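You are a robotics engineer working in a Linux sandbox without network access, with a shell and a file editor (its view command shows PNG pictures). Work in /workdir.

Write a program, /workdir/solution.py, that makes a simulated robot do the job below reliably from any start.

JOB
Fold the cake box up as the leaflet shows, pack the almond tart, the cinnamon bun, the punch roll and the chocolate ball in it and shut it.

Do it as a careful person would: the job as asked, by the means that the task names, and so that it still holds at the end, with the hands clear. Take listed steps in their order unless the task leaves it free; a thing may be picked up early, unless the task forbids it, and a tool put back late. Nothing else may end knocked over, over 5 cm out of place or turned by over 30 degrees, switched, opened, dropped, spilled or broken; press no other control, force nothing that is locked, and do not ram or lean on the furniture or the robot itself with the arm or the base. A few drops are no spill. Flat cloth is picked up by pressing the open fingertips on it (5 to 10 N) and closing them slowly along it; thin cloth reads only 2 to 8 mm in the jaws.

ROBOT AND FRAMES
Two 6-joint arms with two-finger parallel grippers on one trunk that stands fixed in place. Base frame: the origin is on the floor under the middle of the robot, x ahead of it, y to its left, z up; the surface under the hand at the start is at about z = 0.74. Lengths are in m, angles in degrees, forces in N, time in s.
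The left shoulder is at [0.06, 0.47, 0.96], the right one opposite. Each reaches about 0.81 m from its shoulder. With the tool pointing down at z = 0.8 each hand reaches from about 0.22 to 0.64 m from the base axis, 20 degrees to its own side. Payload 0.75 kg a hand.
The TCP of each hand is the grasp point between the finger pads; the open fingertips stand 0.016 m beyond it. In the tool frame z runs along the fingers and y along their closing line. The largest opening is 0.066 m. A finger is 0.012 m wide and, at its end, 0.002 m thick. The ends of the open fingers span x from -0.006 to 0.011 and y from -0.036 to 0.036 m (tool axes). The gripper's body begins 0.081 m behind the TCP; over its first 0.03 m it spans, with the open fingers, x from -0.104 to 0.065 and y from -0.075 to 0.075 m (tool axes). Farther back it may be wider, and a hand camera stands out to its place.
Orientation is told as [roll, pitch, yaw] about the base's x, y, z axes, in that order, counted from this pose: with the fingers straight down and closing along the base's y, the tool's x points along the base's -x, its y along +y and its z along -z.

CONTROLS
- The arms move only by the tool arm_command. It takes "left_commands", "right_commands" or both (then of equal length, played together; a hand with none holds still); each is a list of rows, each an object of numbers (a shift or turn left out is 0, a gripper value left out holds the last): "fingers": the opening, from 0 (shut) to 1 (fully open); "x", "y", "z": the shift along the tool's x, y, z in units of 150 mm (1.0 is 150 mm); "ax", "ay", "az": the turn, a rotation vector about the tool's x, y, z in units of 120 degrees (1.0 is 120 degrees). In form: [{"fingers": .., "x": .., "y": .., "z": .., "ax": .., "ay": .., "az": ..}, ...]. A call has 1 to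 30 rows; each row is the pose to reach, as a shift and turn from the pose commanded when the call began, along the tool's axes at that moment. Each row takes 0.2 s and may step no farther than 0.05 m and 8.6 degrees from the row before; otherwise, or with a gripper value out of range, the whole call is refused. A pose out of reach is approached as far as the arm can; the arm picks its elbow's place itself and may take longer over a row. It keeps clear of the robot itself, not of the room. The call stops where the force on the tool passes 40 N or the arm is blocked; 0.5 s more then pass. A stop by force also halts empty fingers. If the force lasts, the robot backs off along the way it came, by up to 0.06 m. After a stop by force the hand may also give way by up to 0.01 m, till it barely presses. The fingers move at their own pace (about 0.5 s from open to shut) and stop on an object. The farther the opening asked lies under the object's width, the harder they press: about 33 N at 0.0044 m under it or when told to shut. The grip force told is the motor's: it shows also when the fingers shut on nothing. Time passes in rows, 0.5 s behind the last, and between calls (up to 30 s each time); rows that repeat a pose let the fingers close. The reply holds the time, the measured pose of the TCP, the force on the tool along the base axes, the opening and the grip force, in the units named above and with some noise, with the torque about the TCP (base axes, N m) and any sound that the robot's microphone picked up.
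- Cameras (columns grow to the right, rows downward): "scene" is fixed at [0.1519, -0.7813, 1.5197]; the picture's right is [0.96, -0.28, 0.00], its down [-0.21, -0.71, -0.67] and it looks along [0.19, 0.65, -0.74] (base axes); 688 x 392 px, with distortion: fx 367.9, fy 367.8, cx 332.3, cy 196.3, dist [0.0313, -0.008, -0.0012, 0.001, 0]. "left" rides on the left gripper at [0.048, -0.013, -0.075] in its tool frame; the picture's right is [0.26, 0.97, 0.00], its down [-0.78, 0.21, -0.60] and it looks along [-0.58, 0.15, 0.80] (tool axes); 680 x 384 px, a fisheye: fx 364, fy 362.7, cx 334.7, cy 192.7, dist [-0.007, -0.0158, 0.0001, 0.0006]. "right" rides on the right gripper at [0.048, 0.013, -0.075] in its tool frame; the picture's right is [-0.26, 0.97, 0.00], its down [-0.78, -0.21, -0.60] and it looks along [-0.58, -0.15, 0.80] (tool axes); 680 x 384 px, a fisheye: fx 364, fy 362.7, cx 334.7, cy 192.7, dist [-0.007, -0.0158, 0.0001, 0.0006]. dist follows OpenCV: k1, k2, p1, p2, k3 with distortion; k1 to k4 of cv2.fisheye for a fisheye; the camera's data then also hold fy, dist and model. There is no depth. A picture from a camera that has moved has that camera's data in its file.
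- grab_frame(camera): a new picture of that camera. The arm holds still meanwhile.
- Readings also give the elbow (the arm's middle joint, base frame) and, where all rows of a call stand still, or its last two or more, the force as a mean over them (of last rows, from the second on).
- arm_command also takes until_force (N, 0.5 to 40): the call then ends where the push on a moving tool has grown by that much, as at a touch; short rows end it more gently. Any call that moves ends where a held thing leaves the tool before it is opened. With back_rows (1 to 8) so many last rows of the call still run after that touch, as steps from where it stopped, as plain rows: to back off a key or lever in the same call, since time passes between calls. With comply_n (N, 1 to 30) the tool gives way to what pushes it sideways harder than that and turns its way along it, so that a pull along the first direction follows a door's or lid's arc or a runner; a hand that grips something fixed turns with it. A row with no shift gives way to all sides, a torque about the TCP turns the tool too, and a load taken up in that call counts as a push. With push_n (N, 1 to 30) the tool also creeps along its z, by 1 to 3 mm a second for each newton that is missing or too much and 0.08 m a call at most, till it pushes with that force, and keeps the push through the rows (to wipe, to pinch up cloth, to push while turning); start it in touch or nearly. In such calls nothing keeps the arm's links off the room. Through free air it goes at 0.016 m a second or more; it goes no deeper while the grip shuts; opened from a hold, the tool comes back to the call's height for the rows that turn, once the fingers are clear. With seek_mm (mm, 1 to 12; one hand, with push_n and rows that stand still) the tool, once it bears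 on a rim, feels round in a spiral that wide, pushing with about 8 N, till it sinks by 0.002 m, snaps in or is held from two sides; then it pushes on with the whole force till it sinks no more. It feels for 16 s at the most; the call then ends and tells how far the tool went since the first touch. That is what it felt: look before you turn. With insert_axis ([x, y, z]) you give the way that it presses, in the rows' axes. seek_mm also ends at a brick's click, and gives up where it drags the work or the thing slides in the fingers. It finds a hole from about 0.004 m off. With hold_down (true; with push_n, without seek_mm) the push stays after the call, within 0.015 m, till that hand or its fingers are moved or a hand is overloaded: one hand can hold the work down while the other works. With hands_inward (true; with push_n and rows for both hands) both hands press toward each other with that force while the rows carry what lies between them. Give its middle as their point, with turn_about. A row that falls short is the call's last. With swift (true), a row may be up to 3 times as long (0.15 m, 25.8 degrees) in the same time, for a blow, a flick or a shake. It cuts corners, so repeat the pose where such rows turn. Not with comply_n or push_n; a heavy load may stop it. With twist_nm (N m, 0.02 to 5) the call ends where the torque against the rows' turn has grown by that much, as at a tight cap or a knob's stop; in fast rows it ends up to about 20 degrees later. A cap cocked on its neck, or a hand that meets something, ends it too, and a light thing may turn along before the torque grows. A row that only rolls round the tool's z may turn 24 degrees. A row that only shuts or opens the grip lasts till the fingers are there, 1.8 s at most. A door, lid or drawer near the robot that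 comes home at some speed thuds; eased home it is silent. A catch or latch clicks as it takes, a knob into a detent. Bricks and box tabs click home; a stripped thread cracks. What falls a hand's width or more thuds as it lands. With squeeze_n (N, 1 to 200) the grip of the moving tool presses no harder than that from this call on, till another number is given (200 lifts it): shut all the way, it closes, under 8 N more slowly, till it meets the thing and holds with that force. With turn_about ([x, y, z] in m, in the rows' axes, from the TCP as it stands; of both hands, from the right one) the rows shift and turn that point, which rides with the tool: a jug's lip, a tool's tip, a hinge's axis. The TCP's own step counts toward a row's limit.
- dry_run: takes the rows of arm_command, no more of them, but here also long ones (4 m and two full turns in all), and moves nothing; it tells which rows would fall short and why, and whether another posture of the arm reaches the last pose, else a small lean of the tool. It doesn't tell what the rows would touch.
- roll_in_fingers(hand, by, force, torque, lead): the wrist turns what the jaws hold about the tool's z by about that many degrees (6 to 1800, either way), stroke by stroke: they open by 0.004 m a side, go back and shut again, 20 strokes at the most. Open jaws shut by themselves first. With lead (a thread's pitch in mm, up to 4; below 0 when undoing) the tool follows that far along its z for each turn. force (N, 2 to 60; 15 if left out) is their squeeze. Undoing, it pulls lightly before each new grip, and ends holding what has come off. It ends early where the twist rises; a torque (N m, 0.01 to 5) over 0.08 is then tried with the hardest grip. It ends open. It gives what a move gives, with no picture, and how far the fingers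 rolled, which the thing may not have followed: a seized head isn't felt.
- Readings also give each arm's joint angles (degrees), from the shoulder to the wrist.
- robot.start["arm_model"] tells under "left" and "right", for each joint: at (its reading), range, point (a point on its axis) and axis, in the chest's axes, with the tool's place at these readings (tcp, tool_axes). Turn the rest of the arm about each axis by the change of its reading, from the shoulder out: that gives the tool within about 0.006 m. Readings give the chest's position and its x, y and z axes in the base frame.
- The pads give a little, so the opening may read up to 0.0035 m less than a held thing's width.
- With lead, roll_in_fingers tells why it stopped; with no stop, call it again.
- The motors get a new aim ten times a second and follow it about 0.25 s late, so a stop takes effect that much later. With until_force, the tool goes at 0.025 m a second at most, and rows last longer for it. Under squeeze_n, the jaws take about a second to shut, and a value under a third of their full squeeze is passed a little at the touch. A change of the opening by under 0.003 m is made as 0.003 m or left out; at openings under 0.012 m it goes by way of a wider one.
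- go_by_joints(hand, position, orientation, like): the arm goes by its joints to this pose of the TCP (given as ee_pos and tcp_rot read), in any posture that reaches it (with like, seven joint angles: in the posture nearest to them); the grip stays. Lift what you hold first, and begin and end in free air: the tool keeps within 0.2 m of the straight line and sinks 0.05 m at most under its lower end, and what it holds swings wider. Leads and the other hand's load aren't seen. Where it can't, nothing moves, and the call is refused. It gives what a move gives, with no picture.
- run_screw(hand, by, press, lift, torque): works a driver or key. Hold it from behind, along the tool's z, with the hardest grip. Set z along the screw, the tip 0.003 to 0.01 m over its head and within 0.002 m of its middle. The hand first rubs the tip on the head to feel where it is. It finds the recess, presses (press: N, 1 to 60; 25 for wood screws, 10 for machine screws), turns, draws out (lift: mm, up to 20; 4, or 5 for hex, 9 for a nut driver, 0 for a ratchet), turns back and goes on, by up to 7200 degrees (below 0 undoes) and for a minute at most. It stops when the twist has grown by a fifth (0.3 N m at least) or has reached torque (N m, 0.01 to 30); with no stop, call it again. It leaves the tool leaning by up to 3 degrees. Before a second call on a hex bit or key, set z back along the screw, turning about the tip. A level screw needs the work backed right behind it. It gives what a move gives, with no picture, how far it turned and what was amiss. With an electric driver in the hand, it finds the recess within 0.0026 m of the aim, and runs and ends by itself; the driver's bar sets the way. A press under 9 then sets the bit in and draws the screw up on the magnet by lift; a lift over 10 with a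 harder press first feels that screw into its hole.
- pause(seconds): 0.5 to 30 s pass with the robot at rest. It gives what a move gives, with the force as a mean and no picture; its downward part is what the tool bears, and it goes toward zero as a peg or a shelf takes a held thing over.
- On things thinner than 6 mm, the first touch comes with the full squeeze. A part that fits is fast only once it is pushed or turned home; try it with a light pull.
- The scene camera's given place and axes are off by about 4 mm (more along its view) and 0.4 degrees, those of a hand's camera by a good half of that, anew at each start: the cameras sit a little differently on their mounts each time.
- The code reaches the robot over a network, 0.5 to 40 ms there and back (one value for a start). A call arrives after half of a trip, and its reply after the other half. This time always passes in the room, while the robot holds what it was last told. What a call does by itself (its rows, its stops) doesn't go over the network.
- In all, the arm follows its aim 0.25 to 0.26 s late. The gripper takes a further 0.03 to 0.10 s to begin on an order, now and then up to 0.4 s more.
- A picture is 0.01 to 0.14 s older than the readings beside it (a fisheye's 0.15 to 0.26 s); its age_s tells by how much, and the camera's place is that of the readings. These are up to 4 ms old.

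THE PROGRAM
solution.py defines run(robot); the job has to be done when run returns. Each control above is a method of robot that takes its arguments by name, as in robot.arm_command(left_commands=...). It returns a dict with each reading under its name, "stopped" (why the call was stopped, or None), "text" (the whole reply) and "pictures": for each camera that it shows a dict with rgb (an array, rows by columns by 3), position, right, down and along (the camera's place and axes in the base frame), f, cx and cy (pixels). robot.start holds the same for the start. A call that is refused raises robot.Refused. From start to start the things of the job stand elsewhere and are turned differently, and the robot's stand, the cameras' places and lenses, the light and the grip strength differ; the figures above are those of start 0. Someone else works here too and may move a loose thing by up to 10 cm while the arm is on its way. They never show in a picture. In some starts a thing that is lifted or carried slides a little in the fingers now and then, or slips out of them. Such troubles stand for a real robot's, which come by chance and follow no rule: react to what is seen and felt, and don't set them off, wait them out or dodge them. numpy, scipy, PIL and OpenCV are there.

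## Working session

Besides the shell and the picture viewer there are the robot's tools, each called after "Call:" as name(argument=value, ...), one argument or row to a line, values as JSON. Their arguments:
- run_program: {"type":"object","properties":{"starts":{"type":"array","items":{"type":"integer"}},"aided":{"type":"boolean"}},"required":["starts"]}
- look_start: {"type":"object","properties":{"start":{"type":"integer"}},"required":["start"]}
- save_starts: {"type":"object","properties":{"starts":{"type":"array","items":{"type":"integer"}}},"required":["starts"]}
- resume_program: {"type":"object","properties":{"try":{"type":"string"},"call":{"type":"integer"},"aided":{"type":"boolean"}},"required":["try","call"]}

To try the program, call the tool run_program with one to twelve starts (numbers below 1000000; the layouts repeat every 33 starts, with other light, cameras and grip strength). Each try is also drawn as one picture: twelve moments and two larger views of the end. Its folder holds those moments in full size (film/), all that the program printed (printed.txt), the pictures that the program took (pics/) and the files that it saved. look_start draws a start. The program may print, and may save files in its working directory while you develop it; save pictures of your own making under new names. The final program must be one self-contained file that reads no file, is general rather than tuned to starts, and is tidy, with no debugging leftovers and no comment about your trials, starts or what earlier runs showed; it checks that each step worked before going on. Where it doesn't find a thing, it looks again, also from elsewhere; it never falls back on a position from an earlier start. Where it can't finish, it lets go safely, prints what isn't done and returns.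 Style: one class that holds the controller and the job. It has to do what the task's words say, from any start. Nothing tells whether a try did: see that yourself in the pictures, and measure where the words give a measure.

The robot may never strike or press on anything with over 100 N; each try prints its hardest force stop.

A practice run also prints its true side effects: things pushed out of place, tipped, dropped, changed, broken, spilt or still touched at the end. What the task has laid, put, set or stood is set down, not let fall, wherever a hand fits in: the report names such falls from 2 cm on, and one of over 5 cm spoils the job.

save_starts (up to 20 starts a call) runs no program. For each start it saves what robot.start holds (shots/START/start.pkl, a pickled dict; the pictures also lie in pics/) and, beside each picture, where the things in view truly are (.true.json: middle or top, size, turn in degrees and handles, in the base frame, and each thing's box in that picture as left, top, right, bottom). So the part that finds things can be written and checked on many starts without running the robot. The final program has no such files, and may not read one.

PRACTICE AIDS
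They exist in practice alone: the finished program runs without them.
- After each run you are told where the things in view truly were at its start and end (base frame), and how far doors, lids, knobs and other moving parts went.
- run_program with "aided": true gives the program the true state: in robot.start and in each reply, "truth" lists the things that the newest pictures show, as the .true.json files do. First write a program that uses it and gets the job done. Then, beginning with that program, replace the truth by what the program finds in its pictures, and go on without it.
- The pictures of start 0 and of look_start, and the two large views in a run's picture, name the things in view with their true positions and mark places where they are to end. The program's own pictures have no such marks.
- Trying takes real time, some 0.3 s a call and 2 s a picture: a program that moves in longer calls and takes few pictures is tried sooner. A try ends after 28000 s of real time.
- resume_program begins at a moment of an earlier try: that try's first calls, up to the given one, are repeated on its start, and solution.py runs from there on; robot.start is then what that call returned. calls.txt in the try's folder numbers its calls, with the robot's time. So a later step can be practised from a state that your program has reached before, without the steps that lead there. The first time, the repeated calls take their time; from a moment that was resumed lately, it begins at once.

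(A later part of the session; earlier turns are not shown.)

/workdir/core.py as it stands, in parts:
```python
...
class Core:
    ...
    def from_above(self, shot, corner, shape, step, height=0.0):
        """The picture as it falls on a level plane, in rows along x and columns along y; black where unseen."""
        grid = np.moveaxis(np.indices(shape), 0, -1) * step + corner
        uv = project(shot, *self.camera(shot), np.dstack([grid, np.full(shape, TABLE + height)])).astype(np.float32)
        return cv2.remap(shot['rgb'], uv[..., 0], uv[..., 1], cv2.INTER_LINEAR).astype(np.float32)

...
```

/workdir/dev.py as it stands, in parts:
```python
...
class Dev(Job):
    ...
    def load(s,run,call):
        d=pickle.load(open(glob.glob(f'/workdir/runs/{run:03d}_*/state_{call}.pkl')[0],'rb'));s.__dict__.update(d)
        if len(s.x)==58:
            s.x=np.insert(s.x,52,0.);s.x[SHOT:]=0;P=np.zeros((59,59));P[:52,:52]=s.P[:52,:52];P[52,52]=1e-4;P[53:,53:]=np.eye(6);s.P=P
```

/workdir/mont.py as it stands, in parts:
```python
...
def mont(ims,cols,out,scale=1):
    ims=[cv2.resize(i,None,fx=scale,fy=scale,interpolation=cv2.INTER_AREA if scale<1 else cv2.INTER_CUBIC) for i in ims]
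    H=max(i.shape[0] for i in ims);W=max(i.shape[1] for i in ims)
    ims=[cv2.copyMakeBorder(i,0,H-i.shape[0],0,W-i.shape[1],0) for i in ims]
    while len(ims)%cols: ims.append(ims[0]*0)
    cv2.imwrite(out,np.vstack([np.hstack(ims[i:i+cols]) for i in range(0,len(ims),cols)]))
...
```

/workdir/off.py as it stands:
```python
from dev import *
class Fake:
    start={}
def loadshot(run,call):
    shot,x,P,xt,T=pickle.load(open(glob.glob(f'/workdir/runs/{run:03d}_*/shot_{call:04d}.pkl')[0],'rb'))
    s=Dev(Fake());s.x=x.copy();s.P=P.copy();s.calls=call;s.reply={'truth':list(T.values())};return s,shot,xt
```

```bash
cd /workdir && python3 - <<'E'
from off import *
from mont import mont
ims=[]
for k in (31,14,10,23,4,27):
    fs=sorted(glob.glob(f'runs/061_start{k}/shot_*.pkl'))[-7:]
    for i,f in enumerate(fs):
        shot,x,P,xt,T=pickle.load(open(f,'rb'));s=Dev(Fake());s.x=x
        if i<3: im=s.from_above(shot,np.array([150,-200]),(200,220),3.0,15)
        else: im=cv2.resize(shot['rgb'][:220,220:440],(200,200))
        ims.append(np.uint8(im)[...,::-1].copy())
mont(ims,7,'v/a.png')
E
```

```text
(no output)
```

View /workdir/v/a.png

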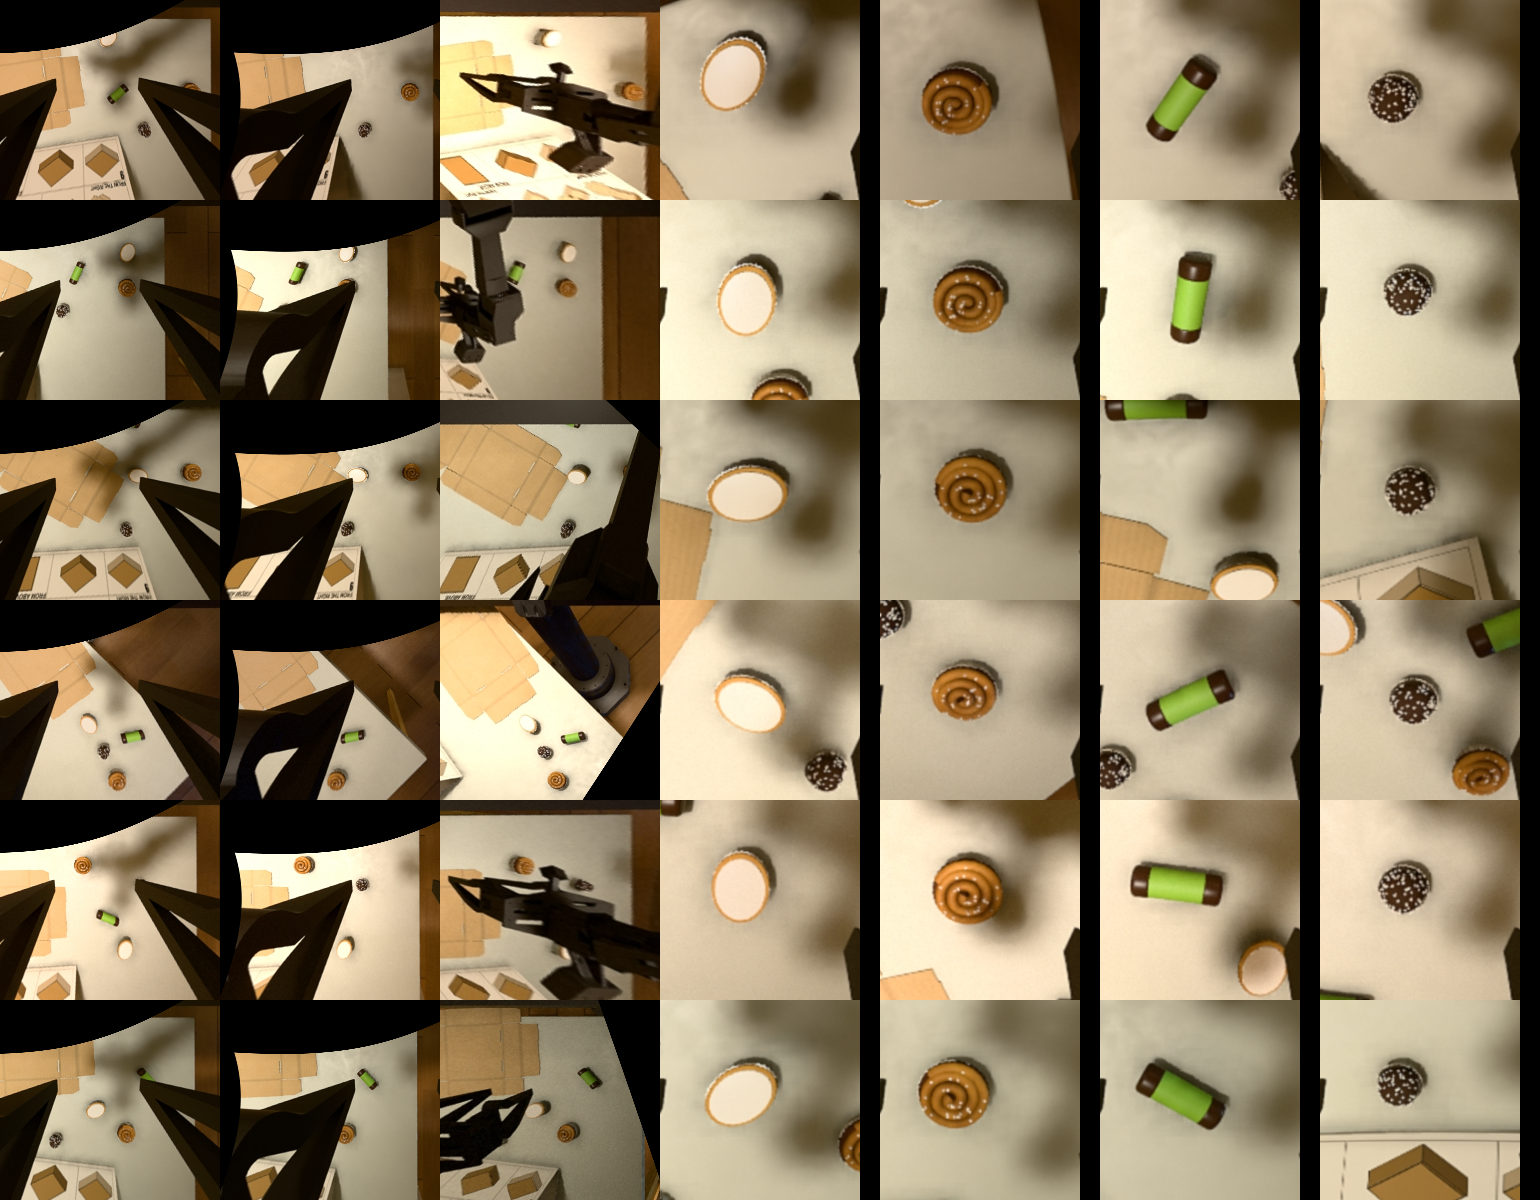

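```bash
cd /workdir && wc -l core.py job.py dev.py off.py && cat core.py
```

```text
  567 core.py
  700 job.py
   58 dev.py
    6 off.py
 1331 total
import re

import cv2
import numpy as np
from scipy.ndimage import map_coordinates
from scipy.spatial.transform import Rotation

# Lengths are in millimetres and angles in degrees, except in calls to the robot.
TABLE = 740.0
HANDS = ('left', 'right')
SIDE = {'right': 1, 'left': -1}
DOWN = np.diag([-1.0, 1.0, -1.0])
EX, EY, EZ = np.eye(3)
SHOULDER = {hand: np.array([60.0, -470.0 * s, 960.0]) for hand, s in SIDE.items()}

# The arm: upper arm (forward, up), forearm, wrist to TCP.
UPPER, FORE, HAND = np.array([59.6, 0.0, 300.0]), 300.0, 199.7
TIP = np.array([3.7, 0.0, 16.0])
# Silhouette lines of the finger nearer to the hand camera and of the farther one.
FINGER_LINES = np.array([
    [[[9, 4.4, 14], [14, 18.1, -14]], [[7, -0.2, 16], [1.5, -0.25, 16]], [[-1.45, 0, 14], [-3.95, 0, -14]]],
    [[[9, 5.6, 14], [14, 20.5, -14]], [[7, -0.25, 16], [1.5, -0.25, 16]], [[-1.15, 0, 14], [-7.0, 0, -14]]]])


class Trouble(Exception):
    """A step could not be done."""


class Stopped(Trouble):
    """A move was cut short."""


def mirrored(half):
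    return half + [(-x, y) for x, y in half[::-1]]


def blank():
    """The panels of the box: name -> (parent, point on the crease, crease axis, outline), lying flat.

    The origin is the middle of the floor; y runs towards the lid and x towards the right side.
    """
    panels = {
        'floor': (None, (0, 0), (1, 0), mirrored([(83.5, -87.1), (83.5, 87.1)])),
        'front': ('floor', (0, -87.1), (-1, 0), mirrored([(84.3, -139.2), (84.3, -87.1)])),
        'top': ('front', (0, -139.2), (-1, 0), mirrored([(81.3, -143.9), (82.5, -139.2)])),
        'inner': ('top', (0, -143.9), (-1, 0), mirrored(
            [(29.5, -194.5), (30.5, -196.2), (62, -196.2), (63, -194.5), (78.5, -194.5), (81.3, -143.9)])),
        'back': ('floor', (0, 87.1), (1, 0), mirrored([(83, 87.1), (83, 139.3)])),
        'lid': ('back', (0, 139.3), (1, 0), mirrored([(80.3, 139.3), (80.3, 307)])),
        'flap': ('lid', (0, 307), (1, 0), mirrored([(75, 307), (64, 352.4)])),
    }
    for s, tag in ((1, '+'), (-1, '-')):
        for name, parent, point, axis, outline in (
                ('side', 'floor', (83.5, 0), (0, -s), [(83.5, -84.7), (135.6, -84.7), (135.6, 84.7), (83.5, 84.7)]),
                ('ear', 'side' + tag, (110, -84.7), (-1, 0),
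                 [(86, -144.4), (124.5, -144.4), (134.5, -126), (134.5, -84.7), (86, -84.7)]),
                ('heel', 'side' + tag, (110, 84.7), (1, 0),
                 [(86.3, 84.7), (134.5, 84.7), (134.5, 122.5), (124.3, 142), (86.3, 142)]),
                ('wing', 'lid', (80.3, 222), (0, -s),
                 [(80.3, 143.8), (88, 146.5), (96, 152), (110.3, 168), (124.3, 192), (124.3, 284.6), (80.3, 302)])):
            panels[name + tag] = (parent, (s * point[0], point[1]), axis, [(s * x, y) for x, y in outline][::s])
    return panels


PANELS = blank()
NAMES = list(PANELS)
SLOTS = [[(s * 28, -84), (s * 28, -80.3), (s * 64.5, -80.3), (s * 64.5, -84)][::s] for s in (1, -1)]

# Layout of the estimated state: for each arm its joint offsets, base shift and camera mount;
# the scene camera's mount; the box's place (x, y, yaw) and its creases; the error of one picture.
ARM = {'left': 0, 'right': 15}
SCENE, BOX, SHOT, SIZE = 30, 36, 53, 59
CREASE = {name: BOX + 2 + i for i, name in enumerate(NAMES) if i}


def turn(axis, angle=None):
    """Rotation matrix about a unit axis, or of a rotation vector."""
    axis = np.asarray(axis, float)
    return cv2.Rodrigues(np.radians(axis if angle is None else axis * angle))[0]


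def turn_vector(R):
    return Rotation.from_matrix(R).as_rotvec(degrees=True)


def unit(v):
    v = np.asarray(v, float)
    return v / (np.linalg.norm(v, axis=-1, keepdims=True) + 1e-12)


def wrap(angle):
    return (angle + 180) % 360 - 180


def chain(hand, q):
    """TCP, tool axes and the (point, axis) of each joint at joint angles q."""
    s = SIDE[hand]
    shoulder = SHOULDER[hand]
    A = turn(EZ, s * q[0])
    elbow = shoulder + A @ turn(EY, q[1]) @ UPPER
    F = A @ turn(EY, q[1] + q[2])
    wrist = elbow + FORE * F[:, 2]
    G = F @ turn(EZ, s * q[3])
    R = G @ turn(EY, q[4]) @ turn(EZ, s * q[5])
    joints = [(shoulder, s * EZ), (shoulder, A[:, 1]), (elbow, A[:, 1]),
              (wrist, s * F[:, 2]), (wrist, G[:, 1]), (wrist, s * R[:, 2])]
    return wrist + HAND * R[:, 2], R, joints


def solve(hand, p, R, like=None):
    """Joint angles of a tool pose, in the wrist posture nearest to `like`; None out of reach."""
    s = SIDE[hand]
    w = p - HAND * R[:, 2] - SHOULDER[hand]
    d, upper = np.linalg.norm(w), np.linalg.norm(UPPER)
    if not 60 < d < upper + FORE:
        return None
    heading, slope = np.degrees([np.arctan2(w[1], w[0]), np.arctan2(np.hypot(w[0], w[1]), w[2])])
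    lift = slope - np.degrees(np.arccos((upper ** 2 + d * d - FORE ** 2) / (2 * upper * d))
                              + np.arctan2(UPPER[0], UPPER[2]))
    fore = slope + np.degrees(np.arccos((FORE ** 2 + d * d - upper ** 2) / (2 * FORE * d)))
    M = (turn(EZ, heading) @ turn(EY, fore)).T @ R
    bend, roll = np.degrees([np.arccos(np.clip(M[2, 2], -1, 1)), np.arctan2(M[1, 2], M[0, 2])])
    if like is not None and abs(wrap(s * roll - like[3])) > 90:
        bend, roll = -bend, wrap(roll + 180)
    N = (turn(EZ, roll) @ turn(EY, bend)).T @ M
    return np.array([s * heading, lift, fore - lift, s * roll, bend, s * np.degrees(np.arctan2(N[1, 0], N[0, 0]))])


def servo_error(hand, q, press=0.0):
    """How far each joint sags past its command while the tool presses down, and how far friction holds it back."""
    p, R, joints = chain(hand, q)
    shoulder, elbow, wrist = joints[0][0], joints[2][0], joints[3][0]
    weights = [(shoulder + 0.65 * (elbow - shoulder), 8.8, 1), (elbow + 0.6 * (wrist - elbow), 8.3, 2),
               (wrist + R @ [-8, 0, 90], 7.4, 5), (p + R @ TIP, -press, 5)]
    load = np.array([sum(w * (a[1] * (c[0] - o[0]) - a[0] * (c[1] - o[1])) for c, w, k in weights if k >= j) / 1000
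                     for j, (o, a) in enumerate(joints)])
    return load * [0, 0.152, 0.145, 0.85, 0.8, 0], np.array([0.24, 0.3 + 0.055 * abs(load[1]), 0.46, 0.15, 0.1, 0.38])


def project(lens, position, axes, points):
    """Pixels of points for a camera at `position` whose `axes` are its right, down and along."""
    x, y, z = np.moveaxis((points - position) @ axes, -1, 0)
    k = lens['dist']
    if lens['model'] == 'fisheye':
        r = np.hypot(x, y) + 1e-9
        t = np.arctan2(r, z)
        scale = t * np.polyval([k[3], k[2], k[1], k[0], 1], t * t) / r
        u, v, unseen = x * scale, y * scale, t > 1.35
    else:
        x, y = x / np.maximum(z, 1), y / np.maximum(z, 1)
        r = x * x + y * y
        scale = np.polyval([k[4], k[1], k[0], 1], r)
        u = x * scale + 2 * k[2] * x * y + k[3] * (r + 2 * x * x)
        v = y * scale + 2 * k[3] * x * y + k[2] * (r + 2 * y * y)
        unseen = r > 2.5
    pixels = np.stack([u * lens['f'] + lens['cx'], v * lens['fy'] + lens['cy']], -1)
    pixels[unseen] = -1000
    return pixels


def panel_frames(x):
    """For each panel the rotation and shift that take its flat coordinates to the base frame."""
    frames = {'floor': (turn(EZ, x[BOX + 2]), np.array([x[BOX], x[BOX + 1], TABLE + 1]))}
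    for name in NAMES[1:]:
        parent, point, axis, _ = PANELS[name]
        R, t = frames[parent]
        folded = R @ turn([*axis, 0], x[CREASE[name]])
        frames[name] = folded, t + (R - folded) @ [*point, 0]
    return frames


def inside(outline, points):
    a = np.asarray(outline, float)
    b = np.roll(a, -1, 0)
    x, y = points[:, :1], points[:, 1:2]
    spans = (a[:, 1] > y) != (b[:, 1] > y)
    return (spans & (x < a[:, 0] + (y - a[:, 1]) * (b[:, 0] - a[:, 0]) / (b[:, 1] - a[:, 1] + 1e-9))).sum(1) % 2 == 1


def first_hit(frames, origin, points):
    """Distance along the rays from origin through the points to the nearest card, and that panel's index."""
    rays = unit(points - origin)
    depth, which = np.full(len(rays), np.inf), np.full(len(rays), -1)
    for i, name in enumerate(NAMES):
        R, t = frames[name]
        o, d = (origin - t) @ R, rays @ R
        s = -o[2] / np.where(abs(d[:, 2]) < 1e-9, 1e-9, d[:, 2])
        at = o[:2] + s[:, None] * d[:, :2]
        hit = (s > 0) & (s < depth) & inside(PANELS[name][3], at)
        if not i:
            hit &= ~inside(SLOTS[0], at) & ~inside(SLOTS[1], at)
        depth[hit], which[hit] = s[hit], i
    return depth, which


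def edge_samples(step=5.0):
    """Points along all panel edges: panel index, flat place, direction and inward normal."""
    index, place, along = [], [], []
    for i, outline in list(enumerate(p[3] for p in PANELS.values())) + [(0, s) for s in SLOTS]:
        corners = np.array(outline, float)
        for a, b in zip(corners, np.roll(corners, -1, 0)):
            length = np.linalg.norm(b - a)
            count = int((length - 3) / step)
            for k in range(count):
                index.append(i)
                place.append([*(a + unit(b - a) * (1.5 + (length - 3) * (k + 0.5) / count)), 0])
                along.append([*unit(b - a), 0])
    return np.array(index), np.array(place), np.array(along), np.cross(EZ, along)


EDGE_PANEL, EDGE_PLACE, EDGE_ALONG, EDGE_INWARD = edge_samples()


class Core:
    def __init__(self, robot):
        self.robot = robot
        self.reading = robot.start
        self.x = np.zeros(SIZE)
        arm = [1, 0.7, 0.7, 3, 3, 4, 6, 6, 4, 0.9, 0.9, 3.4, 0.25, 0.25, 0.25]
        self.P = np.diag(np.square(arm * 2 + [4, 4, 10, 0.5, 0.5, 0.5] + [15, 15, 3] + [0.01] * 14 + [1] * 6))
        self.aim = {}
        self.way = {hand: np.zeros(6) for hand in HANDS}
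        self.goal = {}
        self.press = {hand: 0.0 for hand in HANDS}
        self.gap = {hand: 66.0 for hand in HANDS}
        self.merit = 0
        self.calls = 0  # DEV

    # ---- where the hands and cameras truly are

    def joints(self, hand):
        r = self.reading
        R = Rotation.from_euler('xyz', r[hand + '_tcp_rot'], degrees=True).as_matrix() @ DOWN
        told = np.delete(r[hand + '_joint angles'], 2)
        q = solve(hand, 1000 * np.array(r[hand + '_ee_pos']), R, told)
        return told if q is None or abs(q - told).max() > 0.5 else q

    def tool(self, hand, q=None, x=None):
        x = (self.x if x is None else x)[ARM[hand]:]
        p, R, _ = chain(hand, (self.joints(hand) if q is None else q) + x[:6])
        return p + x[6:9], R

    def joints_for(self, hand, p, R, like=None):
        x = self.x[ARM[hand]:]
        q = solve(hand, p - x[6:9], R, like)
        return None if q is None else q - x[:6]

    def opening(self, hand):
        return 1000 * self.reading[hand + '_opening']

    @staticmethod
    def mount(hand, x):
        """Place and axes of a hand's camera in its tool frame."""
        s, x = SIDE[hand], x[ARM[hand]:]
        axes = np.array([[-0.2560 * s, -0.7757, -0.5768], [0.9667, -0.2054 * s, -0.1527 * s], [0, -0.5967, 0.8025]])
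        return np.array([48, 12.45 * s, -74.6]) + axes @ x[9:12], axes @ turn(x[12:15])

    def camera(self, shot, x=None):
        x = self.x if x is None else x
        if shot['name'] == 'scene':
            axes = np.c_[shot['right'], shot['down'], shot['along']]
            return 1000 * np.array(shot['position']) + axes @ x[SCENE:SCENE + 3], axes @ turn(x[SCENE + 3:SCENE + 6])
        p, R = self.tool(shot['name'], shot['joints'], x)
        place, axes = self.mount(shot['name'], x)
        return p + R @ place + x[SHOT:SHOT + 3], turn(x[SHOT + 3:SHOT + 6]) @ R @ axes

    def call(self, control, **arguments):
        self.calls += 1  # DEV
        try:
            reply = getattr(self.robot, control)(**arguments)
        except self.robot.Refused as refusal:
            print('REFUSED', control, refusal)  # DEV
            raise Stopped(str(refusal)) from refusal
        if 'time' in reply:
            self.reading = reply
        self.reply = reply  # DEV
        return reply

    def photo(self, name):
        if name != 'scene':
            self.call('pause', seconds=0.5)
        shot = dict(self.call('grab_frame', camera=name)['pictures'][name], name=name)
        if name != 'scene':
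            shot['joints'], shot['opening'] = self.joints(name), self.opening(name)
        self.x[SHOT:] = 0
        self.P[SHOT:], self.P[:, SHOT:] = 0, 0
        self.P[SHOT:, SHOT:] = np.diag(np.square([0.5] * 3 + [0.12] * 3))
        return shot

    # ---- fitting the model to pictures

    def fit(self, shot, find_edges, rounds=7, free=None):
        """Updates the state from the edges in one picture; returns the share of the expected edges that agree.

        find_edges(x) gives a function from a state to pixels, the edges' normals there, and a search along those.
        """
        x, P = self.x.copy(), self.P.copy()
        information = np.linalg.inv(self.P)
        for k in range(rounds):
            spread = P + self.P * 0.3 ** k
            pixels, normal, search = find_edges(x)
            if len(normal) < 8:
                self.merit = -np.inf
                return 0.0
            here = pixels(x)
            J = np.zeros((len(here), SIZE))
            for i in free or self.free(shot):
                J[:, i] = ((pixels(x + 0.01 * np.eye(SIZE)[i]) - here) * normal).sum(1) / 0.01
            sigma = np.sqrt(np.einsum('ij,jk,ik->i', J, spread, J))
            offset, found, expected = search(here, np.clip(2.5 * sigma + 2.5, 3, 45))
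            step = np.zeros(SIZE)
            for scale in (1, 0.5, 0.25, 0.25):
                noise = np.hypot(0.7, scale * sigma)
                weight = found / (1 + ((offset - J @ step) / noise) ** 2) / (4 * noise ** 2)
                P = np.linalg.inv(information + J.T @ (J * weight[:, None]))
                step = P @ (J.T @ (weight * offset) - information @ (x - self.x))
            x = x + step
        self.x, self.P = x, (P + P.T) / 2
        self.debug = here, normal, offset, found  # DEV
        agrees = found & (abs(offset - J @ step) < 1.5)
        self.merit = expected @ np.where(agrees, 2, -2)
        return float(expected @ agrees / max(expected.sum(), 20))

    def free(self, shot):
        own = range(SCENE, BOX) if shot['name'] == 'scene' else \
            [*range(ARM[shot['name']], ARM[shot['name']] + 15), *range(SHOT, SIZE)]
        return [*own, *(i for i in range(BOX, SHOT) if self.P[i, i] > 0.001)]

    @staticmethod
    def profiles(image, pixels, normal, reach=48, outside=0.0):
        steps = np.arange(-reach, reach + 0.1, 0.5)
        at = pixels[:, None] + normal[:, None] * steps[:, None]
        return steps, map_coordinates(image, [at[..., 1], at[..., 0]], order=1, cval=outside)

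    @staticmethod
    def best_step(steps, score, width, least):
        """The strongest peak of each row of scores within the width, preferring near ones."""
        peak = (score[:, 1:-1] >= score[:, :-2]) & (score[:, 1:-1] > score[:, 2:]) & (score[:, :-2] > 0) & (score[:, 2:] > 0)
        near = np.clip(1 - 0.5 * (steps[1:-1] / width[:, None]) ** 2, 0, 1) * (abs(steps[1:-1]) <= width[:, None])
        rated = np.where(peak & (score[:, 1:-1] > least), np.minimum(score[:, 1:-1], 6 * least) * near + 0.01 * score[:, 1:-1] * (near > 0), 0)
        k, i = rated.argmax(1) + 1, np.arange(len(score))
        a, b, c = score[i, k - 1], score[i, k], score[i, k + 1]
        return steps[k] + np.clip(0.25 * (a - c) / np.minimum(a - 2 * b + c, -1e-9), -0.5, 0.5), rated.max(1) > 0

    def fit_fingers(self, shot):
        hand = shot['name']
        points, along, core = [], [], []
        for s, lines in zip((SIDE[hand], -SIDE[hand]), FINGER_LINES):
            pad = np.array([0, s * shot['opening'] / 2, 0])
            for a, b in lines * [1, s, 1]:
                for t in np.linspace(0, 1, 10 if abs(a[2] - b[2]) else 5):
                    points.append(pad + a + t * (b - a))
                    along.append(unit(b - a))
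                    core.append(pad + [4, 0.5 * s, 0])
        points, along, core = np.array(points), np.array(along), np.array(core)
        grey = cv2.GaussianBlur(shot['rgb'].astype(np.float32).mean(2), (0, 0), 0.7)

        def find_edges(x):
            def pixels(state, at=points):
                return project(shot, *self.mount(hand, state), at)
            normal = unit(pixels(x, points + 0.1 * along) - pixels(x)) @ [[0, -1], [1, 0]]
            normal *= -np.sign(((pixels(x, core) - pixels(x)) * normal).sum(1))[:, None]

            def search(here, width):
                steps, values = self.profiles(grey, here, normal)
                rise = (values[:, 4:] - values[:, :-4]) * (values[:, :-4] < 0.6 * values[:, 4:])
                return *self.best_step(steps[2:-2], rise, width, 20), np.ones(len(here))
            return pixels, normal, search
        return self.fit(shot, find_edges)

    def box_edges(self, shot):
        rgb = cv2.GaussianBlur(shot['rgb'].astype(np.float32), (0, 0), 0.8)
        brown, blue = (0.73 * rgb[..., 0] - rgb[..., 2]) / 120, rgb[..., 2] / 120
        light, bright = np.log(rgb.mean(2) + 8), rgb.max(2)
        dark = cv2.erode((bright < 0.27 * np.percentile(bright, 90)).astype(np.float32), np.ones((3, 3)))
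        dark = cv2.dilate(dark, np.ones((7, 7)))
        height, width_ = bright.shape

        def find_edges(x, panels=NAMES):
            frames = panel_frames(x)
            eye, axes = self.camera(shot, x)
            R = np.array([frames[n][0] for n in NAMES])[EDGE_PANEL]
            shift = np.array([frames[n][1] for n in NAMES])[EDGE_PANEL]
            points = np.einsum('nij,nj->ni', R, EDGE_PLACE) + shift
            along, inward = np.einsum('nij,nj->ni', R, EDGE_ALONG), np.einsum('nij,nj->ni', R, EDGE_INWARD)
            ray, distance = unit(points - eye), np.linalg.norm(points - eye, axis=1)
            across = unit(np.cross(ray, along))
            facing = (across * inward).sum(1)
            across *= np.sign(facing)[:, None]
            # The silhouette is the edge of whichever face of the card lies farther out.
            place = EDGE_PLACE - 0.8 * np.sign((across * R[:, :, 2]).sum(1))[:, None] * EZ
            gap = across * (distance * 1.6 / shot['f'])[:, None]
            depth_in, own = first_hit(frames, eye, points + gap)
            depth_out, behind = first_hit(frames, eye, points - gap)
            far_out = first_hit(frames, eye, points - 2.2 * gap)[1]
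            uv = project(shot, eye, axes, points)
            seen = (own == EDGE_PANEL) & (abs(facing) > 0.1) & (uv > 3).all(1) & (uv < [width_ - 4, height - 4]).all(1)
            outline = (behind < 0) & (far_out < 0)
            # In front of flat card an upright panel shows as darker.
            level = np.array([abs(frames[n][0][2, 2]) for n in NAMES])
            overlap = (behind >= 0) & (far_out == behind) & (depth_out > distance + 8) & (level[behind] > level[EDGE_PANEL] + 0.4)
            use = seen & (outline | overlap) & np.isin(EDGE_PANEL, [NAMES.index(n) for n in panels])
            panel, place, outline = EDGE_PANEL[use], place[use], outline[use]
            normal = unit(project(shot, eye, axes, points[use] + 0.1 * along[use]) - uv[use]) @ [[0, -1], [1, 0]]
            normal *= np.sign(((project(shot, eye, axes, (points + gap)[use]) - uv[use]) * normal).sum(1))[:, None]

            def pixels(state):
                moved = panel_frames(state)
                turned = np.array([moved[n][0] for n in NAMES])[panel]
                at = np.einsum('nij,nj->ni', turned, place) + np.array([moved[n][1] for n in NAMES])[panel]
                return project(shot, *self.camera(shot, state), at)

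            def search(here, width):
                def rise(image):
                    values = self.profiles(image, here, normal)[1]
                    return values[:, 6:] - values[:, :-6]
                steps, hidden = self.profiles(dark, here, normal, outside=1.0)
                score = np.where(outline[:, None], np.minimum(rise(brown), -rise(blue)), -rise(light))
                score[(hidden[:, 6:] > 0) | (hidden[:, :-6] > 0)] = 0
                clear = hidden[:, abs(steps) < 3].max(1, initial=0) == 0
                return *self.best_step(steps[3:-3], score, width, 0.08), clear * np.where(outline, 1, 0.4)
            return pixels, normal, search
        return find_edges

    def fit_box(self, shot):
        return self.fit(shot, self.box_edges(shot))

    def from_above(self, shot, corner, shape, step, height=0.0):
        """The picture as it falls on a level plane, in rows along x and columns along y; black where unseen."""
        grid = np.moveaxis(np.indices(shape), 0, -1) * step + corner
        uv = project(shot, *self.camera(shot), np.dstack([grid, np.full(shape, TABLE + height)])).astype(np.float32)
        return cv2.remap(shot['rgb'], uv[..., 0], uv[..., 1], cv2.INTER_LINEAR).astype(np.float32)

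    def spot_blank(self, shot):
        """Searches a picture for the flat blank; returns its (x, y, yaw) and the share of its area that speaks for it."""
        corner, step = np.array([-200.0, -900.0]), 6.0
        view = self.from_above(shot, corner, (210, 270), step)
        light, brown = view.mean(2), np.log((view[..., 0] + 4) / (view[..., 2] + 4))
        lit = light > 0.4 * np.percentile(light, 97)
        brown -= np.percentile(brown[light > 0.7 * np.percentile(light, 97)], 25)
        card = (np.clip((brown - 0.22) / 0.12, -1, 1) * (lit & (brown < 0.75))).astype(np.float32)
        best = (-np.inf, None)
        for yaw in range(0, 360, 3):
            shape = np.zeros((131, 131), np.uint8)
            for *_, outline in PANELS.values():
                cv2.fillPoly(shape, [np.int32((np.array(outline) @ turn(EZ, yaw)[1::-1, :2].T / step + 65) * 16)], 1, shift=4)
            pattern = 2 * shape.astype(np.float32) - cv2.dilate(shape, np.ones((11, 11)))
            _, score, _, (column, row) = cv2.minMaxLoc(cv2.matchTemplate(card, pattern, cv2.TM_CCORR))
            if score / abs(pattern).sum() > best[0]:
                best = score / abs(pattern).sum(), np.r_[corner + (np.array([row, column]) + 65) * step, yaw]
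        return best[::-1]

    def loosen(self, shift=0.0, yaw=0.0):
        standing = [(i, 1.5) for i in CREASE.values() if abs(self.x[i]) > 8 and self.P[i, i] < 9]
        for i, sigma in [(BOX, shift), (BOX + 1, shift), (BOX + 2, yaw)] + standing:
            self.P[i, i] += sigma ** 2

    def expect(self, name, angle, sigma):
        i = CREASE[name]
        self.x[i] = angle
        self.P[i], self.P[:, i] = 0, 0
        self.P[i, i] = sigma ** 2

    # ---- moving

    def jump(self, hand, q):
        """Goes by the joints to these angles, which also fixes the pose commanded."""
        way = np.sign(q - self.joints(hand))
        sag, friction = servo_error(hand, q)
        aim = q - sag + friction * way
        p, R, _ = chain(hand, aim)
        position, orientation = np.round(p / 1000, 5), Rotation.from_matrix(R @ DOWN).as_euler('xyz', degrees=True)
        self.call('go_by_joints', hand=hand, position=position.tolist(), orientation=orientation.tolist(),
                  like=np.insert(q, 2, 0).tolist())
        self.aim[hand], self.way[hand], self.goal[hand] = aim, way, q

    def send(self, plans, again=2, **options):
        """Plays rows of (joint aims, opening in mm or None) for one or both hands."""
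        steps = {hand: [] for hand in plans}
        for hand, plan in plans.items():
            last = self.aim[hand]
            for aim, opening in plan:
                (p0, R0, _), (p, R, _) = chain(hand, last), chain(hand, aim)
                parts = int(max(np.linalg.norm(p - p0) / 46, np.linalg.norm(turn_vector(R0.T @ R)) / 8.2)) + 1
                steps[hand] += [(last + (aim - last) * (k + 1) / parts, opening) for k in range(parts)]
                last = aim
        count = max(map(len, steps.values()))
        for first in range(0, count, 30):
            commands = {}
            for hand, plan in steps.items():
                p0, R0, _ = chain(hand, self.aim[hand])
                rows = []
                for k in range(first, min(first + 30, count)):
                    aim, opening = plan[min(k, len(plan) - 1)]
                    p, R, _ = chain(hand, aim)
                    row = dict(zip(('x', 'y', 'z', 'ax', 'ay', 'az'),
                                   [*((p - p0) @ R0 / 150).tolist(), *(turn_vector(R0.T @ R) / 120).tolist()]))
                    if opening is not None:
                        row['fingers'] = float(np.clip(opening / 66, 0, 1))
                    rows.append(row)
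                commands[hand + '_commands'] = rows
                self.aim[hand] = aim
            reply = self.call('arm_command', **commands, **options)
            stopped = reply['stopped'] or ''.join(re.findall('out of reach.*', reply['text']))
            if not stopped:
                continue
            self.note('STOP ' + stopped[:150], hand)  # DEV
            for hand in plans:
                q = self.joints(hand)
                self.aim[hand] = q - servo_error(hand, q)[0]
            # When card slips in the jaws or they let go of it, the robot drops its command: it is given again.
            row = re.search(r'row (\d+)', stopped)
            if row and again and ('left the tool' in stopped or 'short by 0.0 m' in stopped):
                done = first + int(row.group(1)) - 1
                rest = {hand: plan[min(done, len(plan) - 1):] for hand, plan in steps.items()}
                return self.send(rest, again - 1, **options)
            for hand in plans:
                self.goal[hand] = self.joints(hand)
                self.way[hand], self.press[hand], self.gap[hand] = np.zeros(6), 0.0, self.opening(hand)
            raise Stopped(stopped)

    def plan(self, hand, poses, speed=25.0, spin=6.5, press=0.0, jaws=66.0, steady=False):
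        """Rows that take the tool through (TCP, axes, opening) poses, making up for sag and friction."""
        q, rows = self.goal[hand], []
        p0, R0 = self.tool(hand, q)
        way, before, told, pressed = self.way[hand], self.gap[hand], self.gap[hand], self.press[hand]
        for p, R, opening in poses:
            twist = turn_vector(R @ R0.T)
            opening = before if opening is None else opening
            count = int(np.ceil(max(1, np.linalg.norm(p - p0) / speed, np.linalg.norm(twist) / spin,
                                    abs(press - pressed) / 6, abs(opening - before) / jaws)))
            end = self.joints_for(hand, p, R, q)
            if steady and end is not None:
                count = max(count, int(abs(wrap(end - q)).max() / 4) + 1)
            for t in np.arange(1, count + 1) / count:
                new = self.joints_for(hand, p0 + t * (p - p0), turn(twist * t) @ R0, q)
                if new is None:
                    raise Trouble('a place is out of reach')
                way = np.where((abs(new - q) > 0.02) & (not steady), np.sign(new - q), way)
                q = new
                sag, friction = servo_error(hand, q, pressed + t * (press - pressed))
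                # The jaws take no step under 3 mm.
                gap = before + t * (opening - before)
                if min(abs(gap - told), abs(gap - opening)) > 3.05 or t == 1:
                    told = gap
                rows.append((q - sag + friction * way, told))
            p0, R0, before, pressed = p, R, opening, press
        self.goal[hand], self.way[hand], self.press[hand], self.gap[hand] = q, way, press, before
        return rows

    def move(self, hand, poses, speed=25.0, spin=6.5, press=0.0, jaws=66.0, steady=False, wait=0, **options):
        rows = self.plan(hand, poses, speed, spin, press, jaws, steady)
        self.send({hand: rows + rows[-1:] * wait}, **options)

    def trim(self, hand, tolerance=0.7, tries=4):
        """Nudges the joints until the tool has come to its goal."""
        goal = self.goal[hand]
        friction = servo_error(hand, goal)[1]
        for _ in range(tries):
            error = goal - self.joints(hand)
            off = abs(error) * [9, 9, 6, 3.5, 3.5, 1] > 0.6 * tolerance
            if not off.any():
                break
            way = np.where(off, np.sign(error), self.way[hand])
            aim = self.aim[hand] + off * error + 0.8 * friction * (way - self.way[hand])
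            self.way[hand] = way
            self.send({hand: [(aim, None)] * 2})
```

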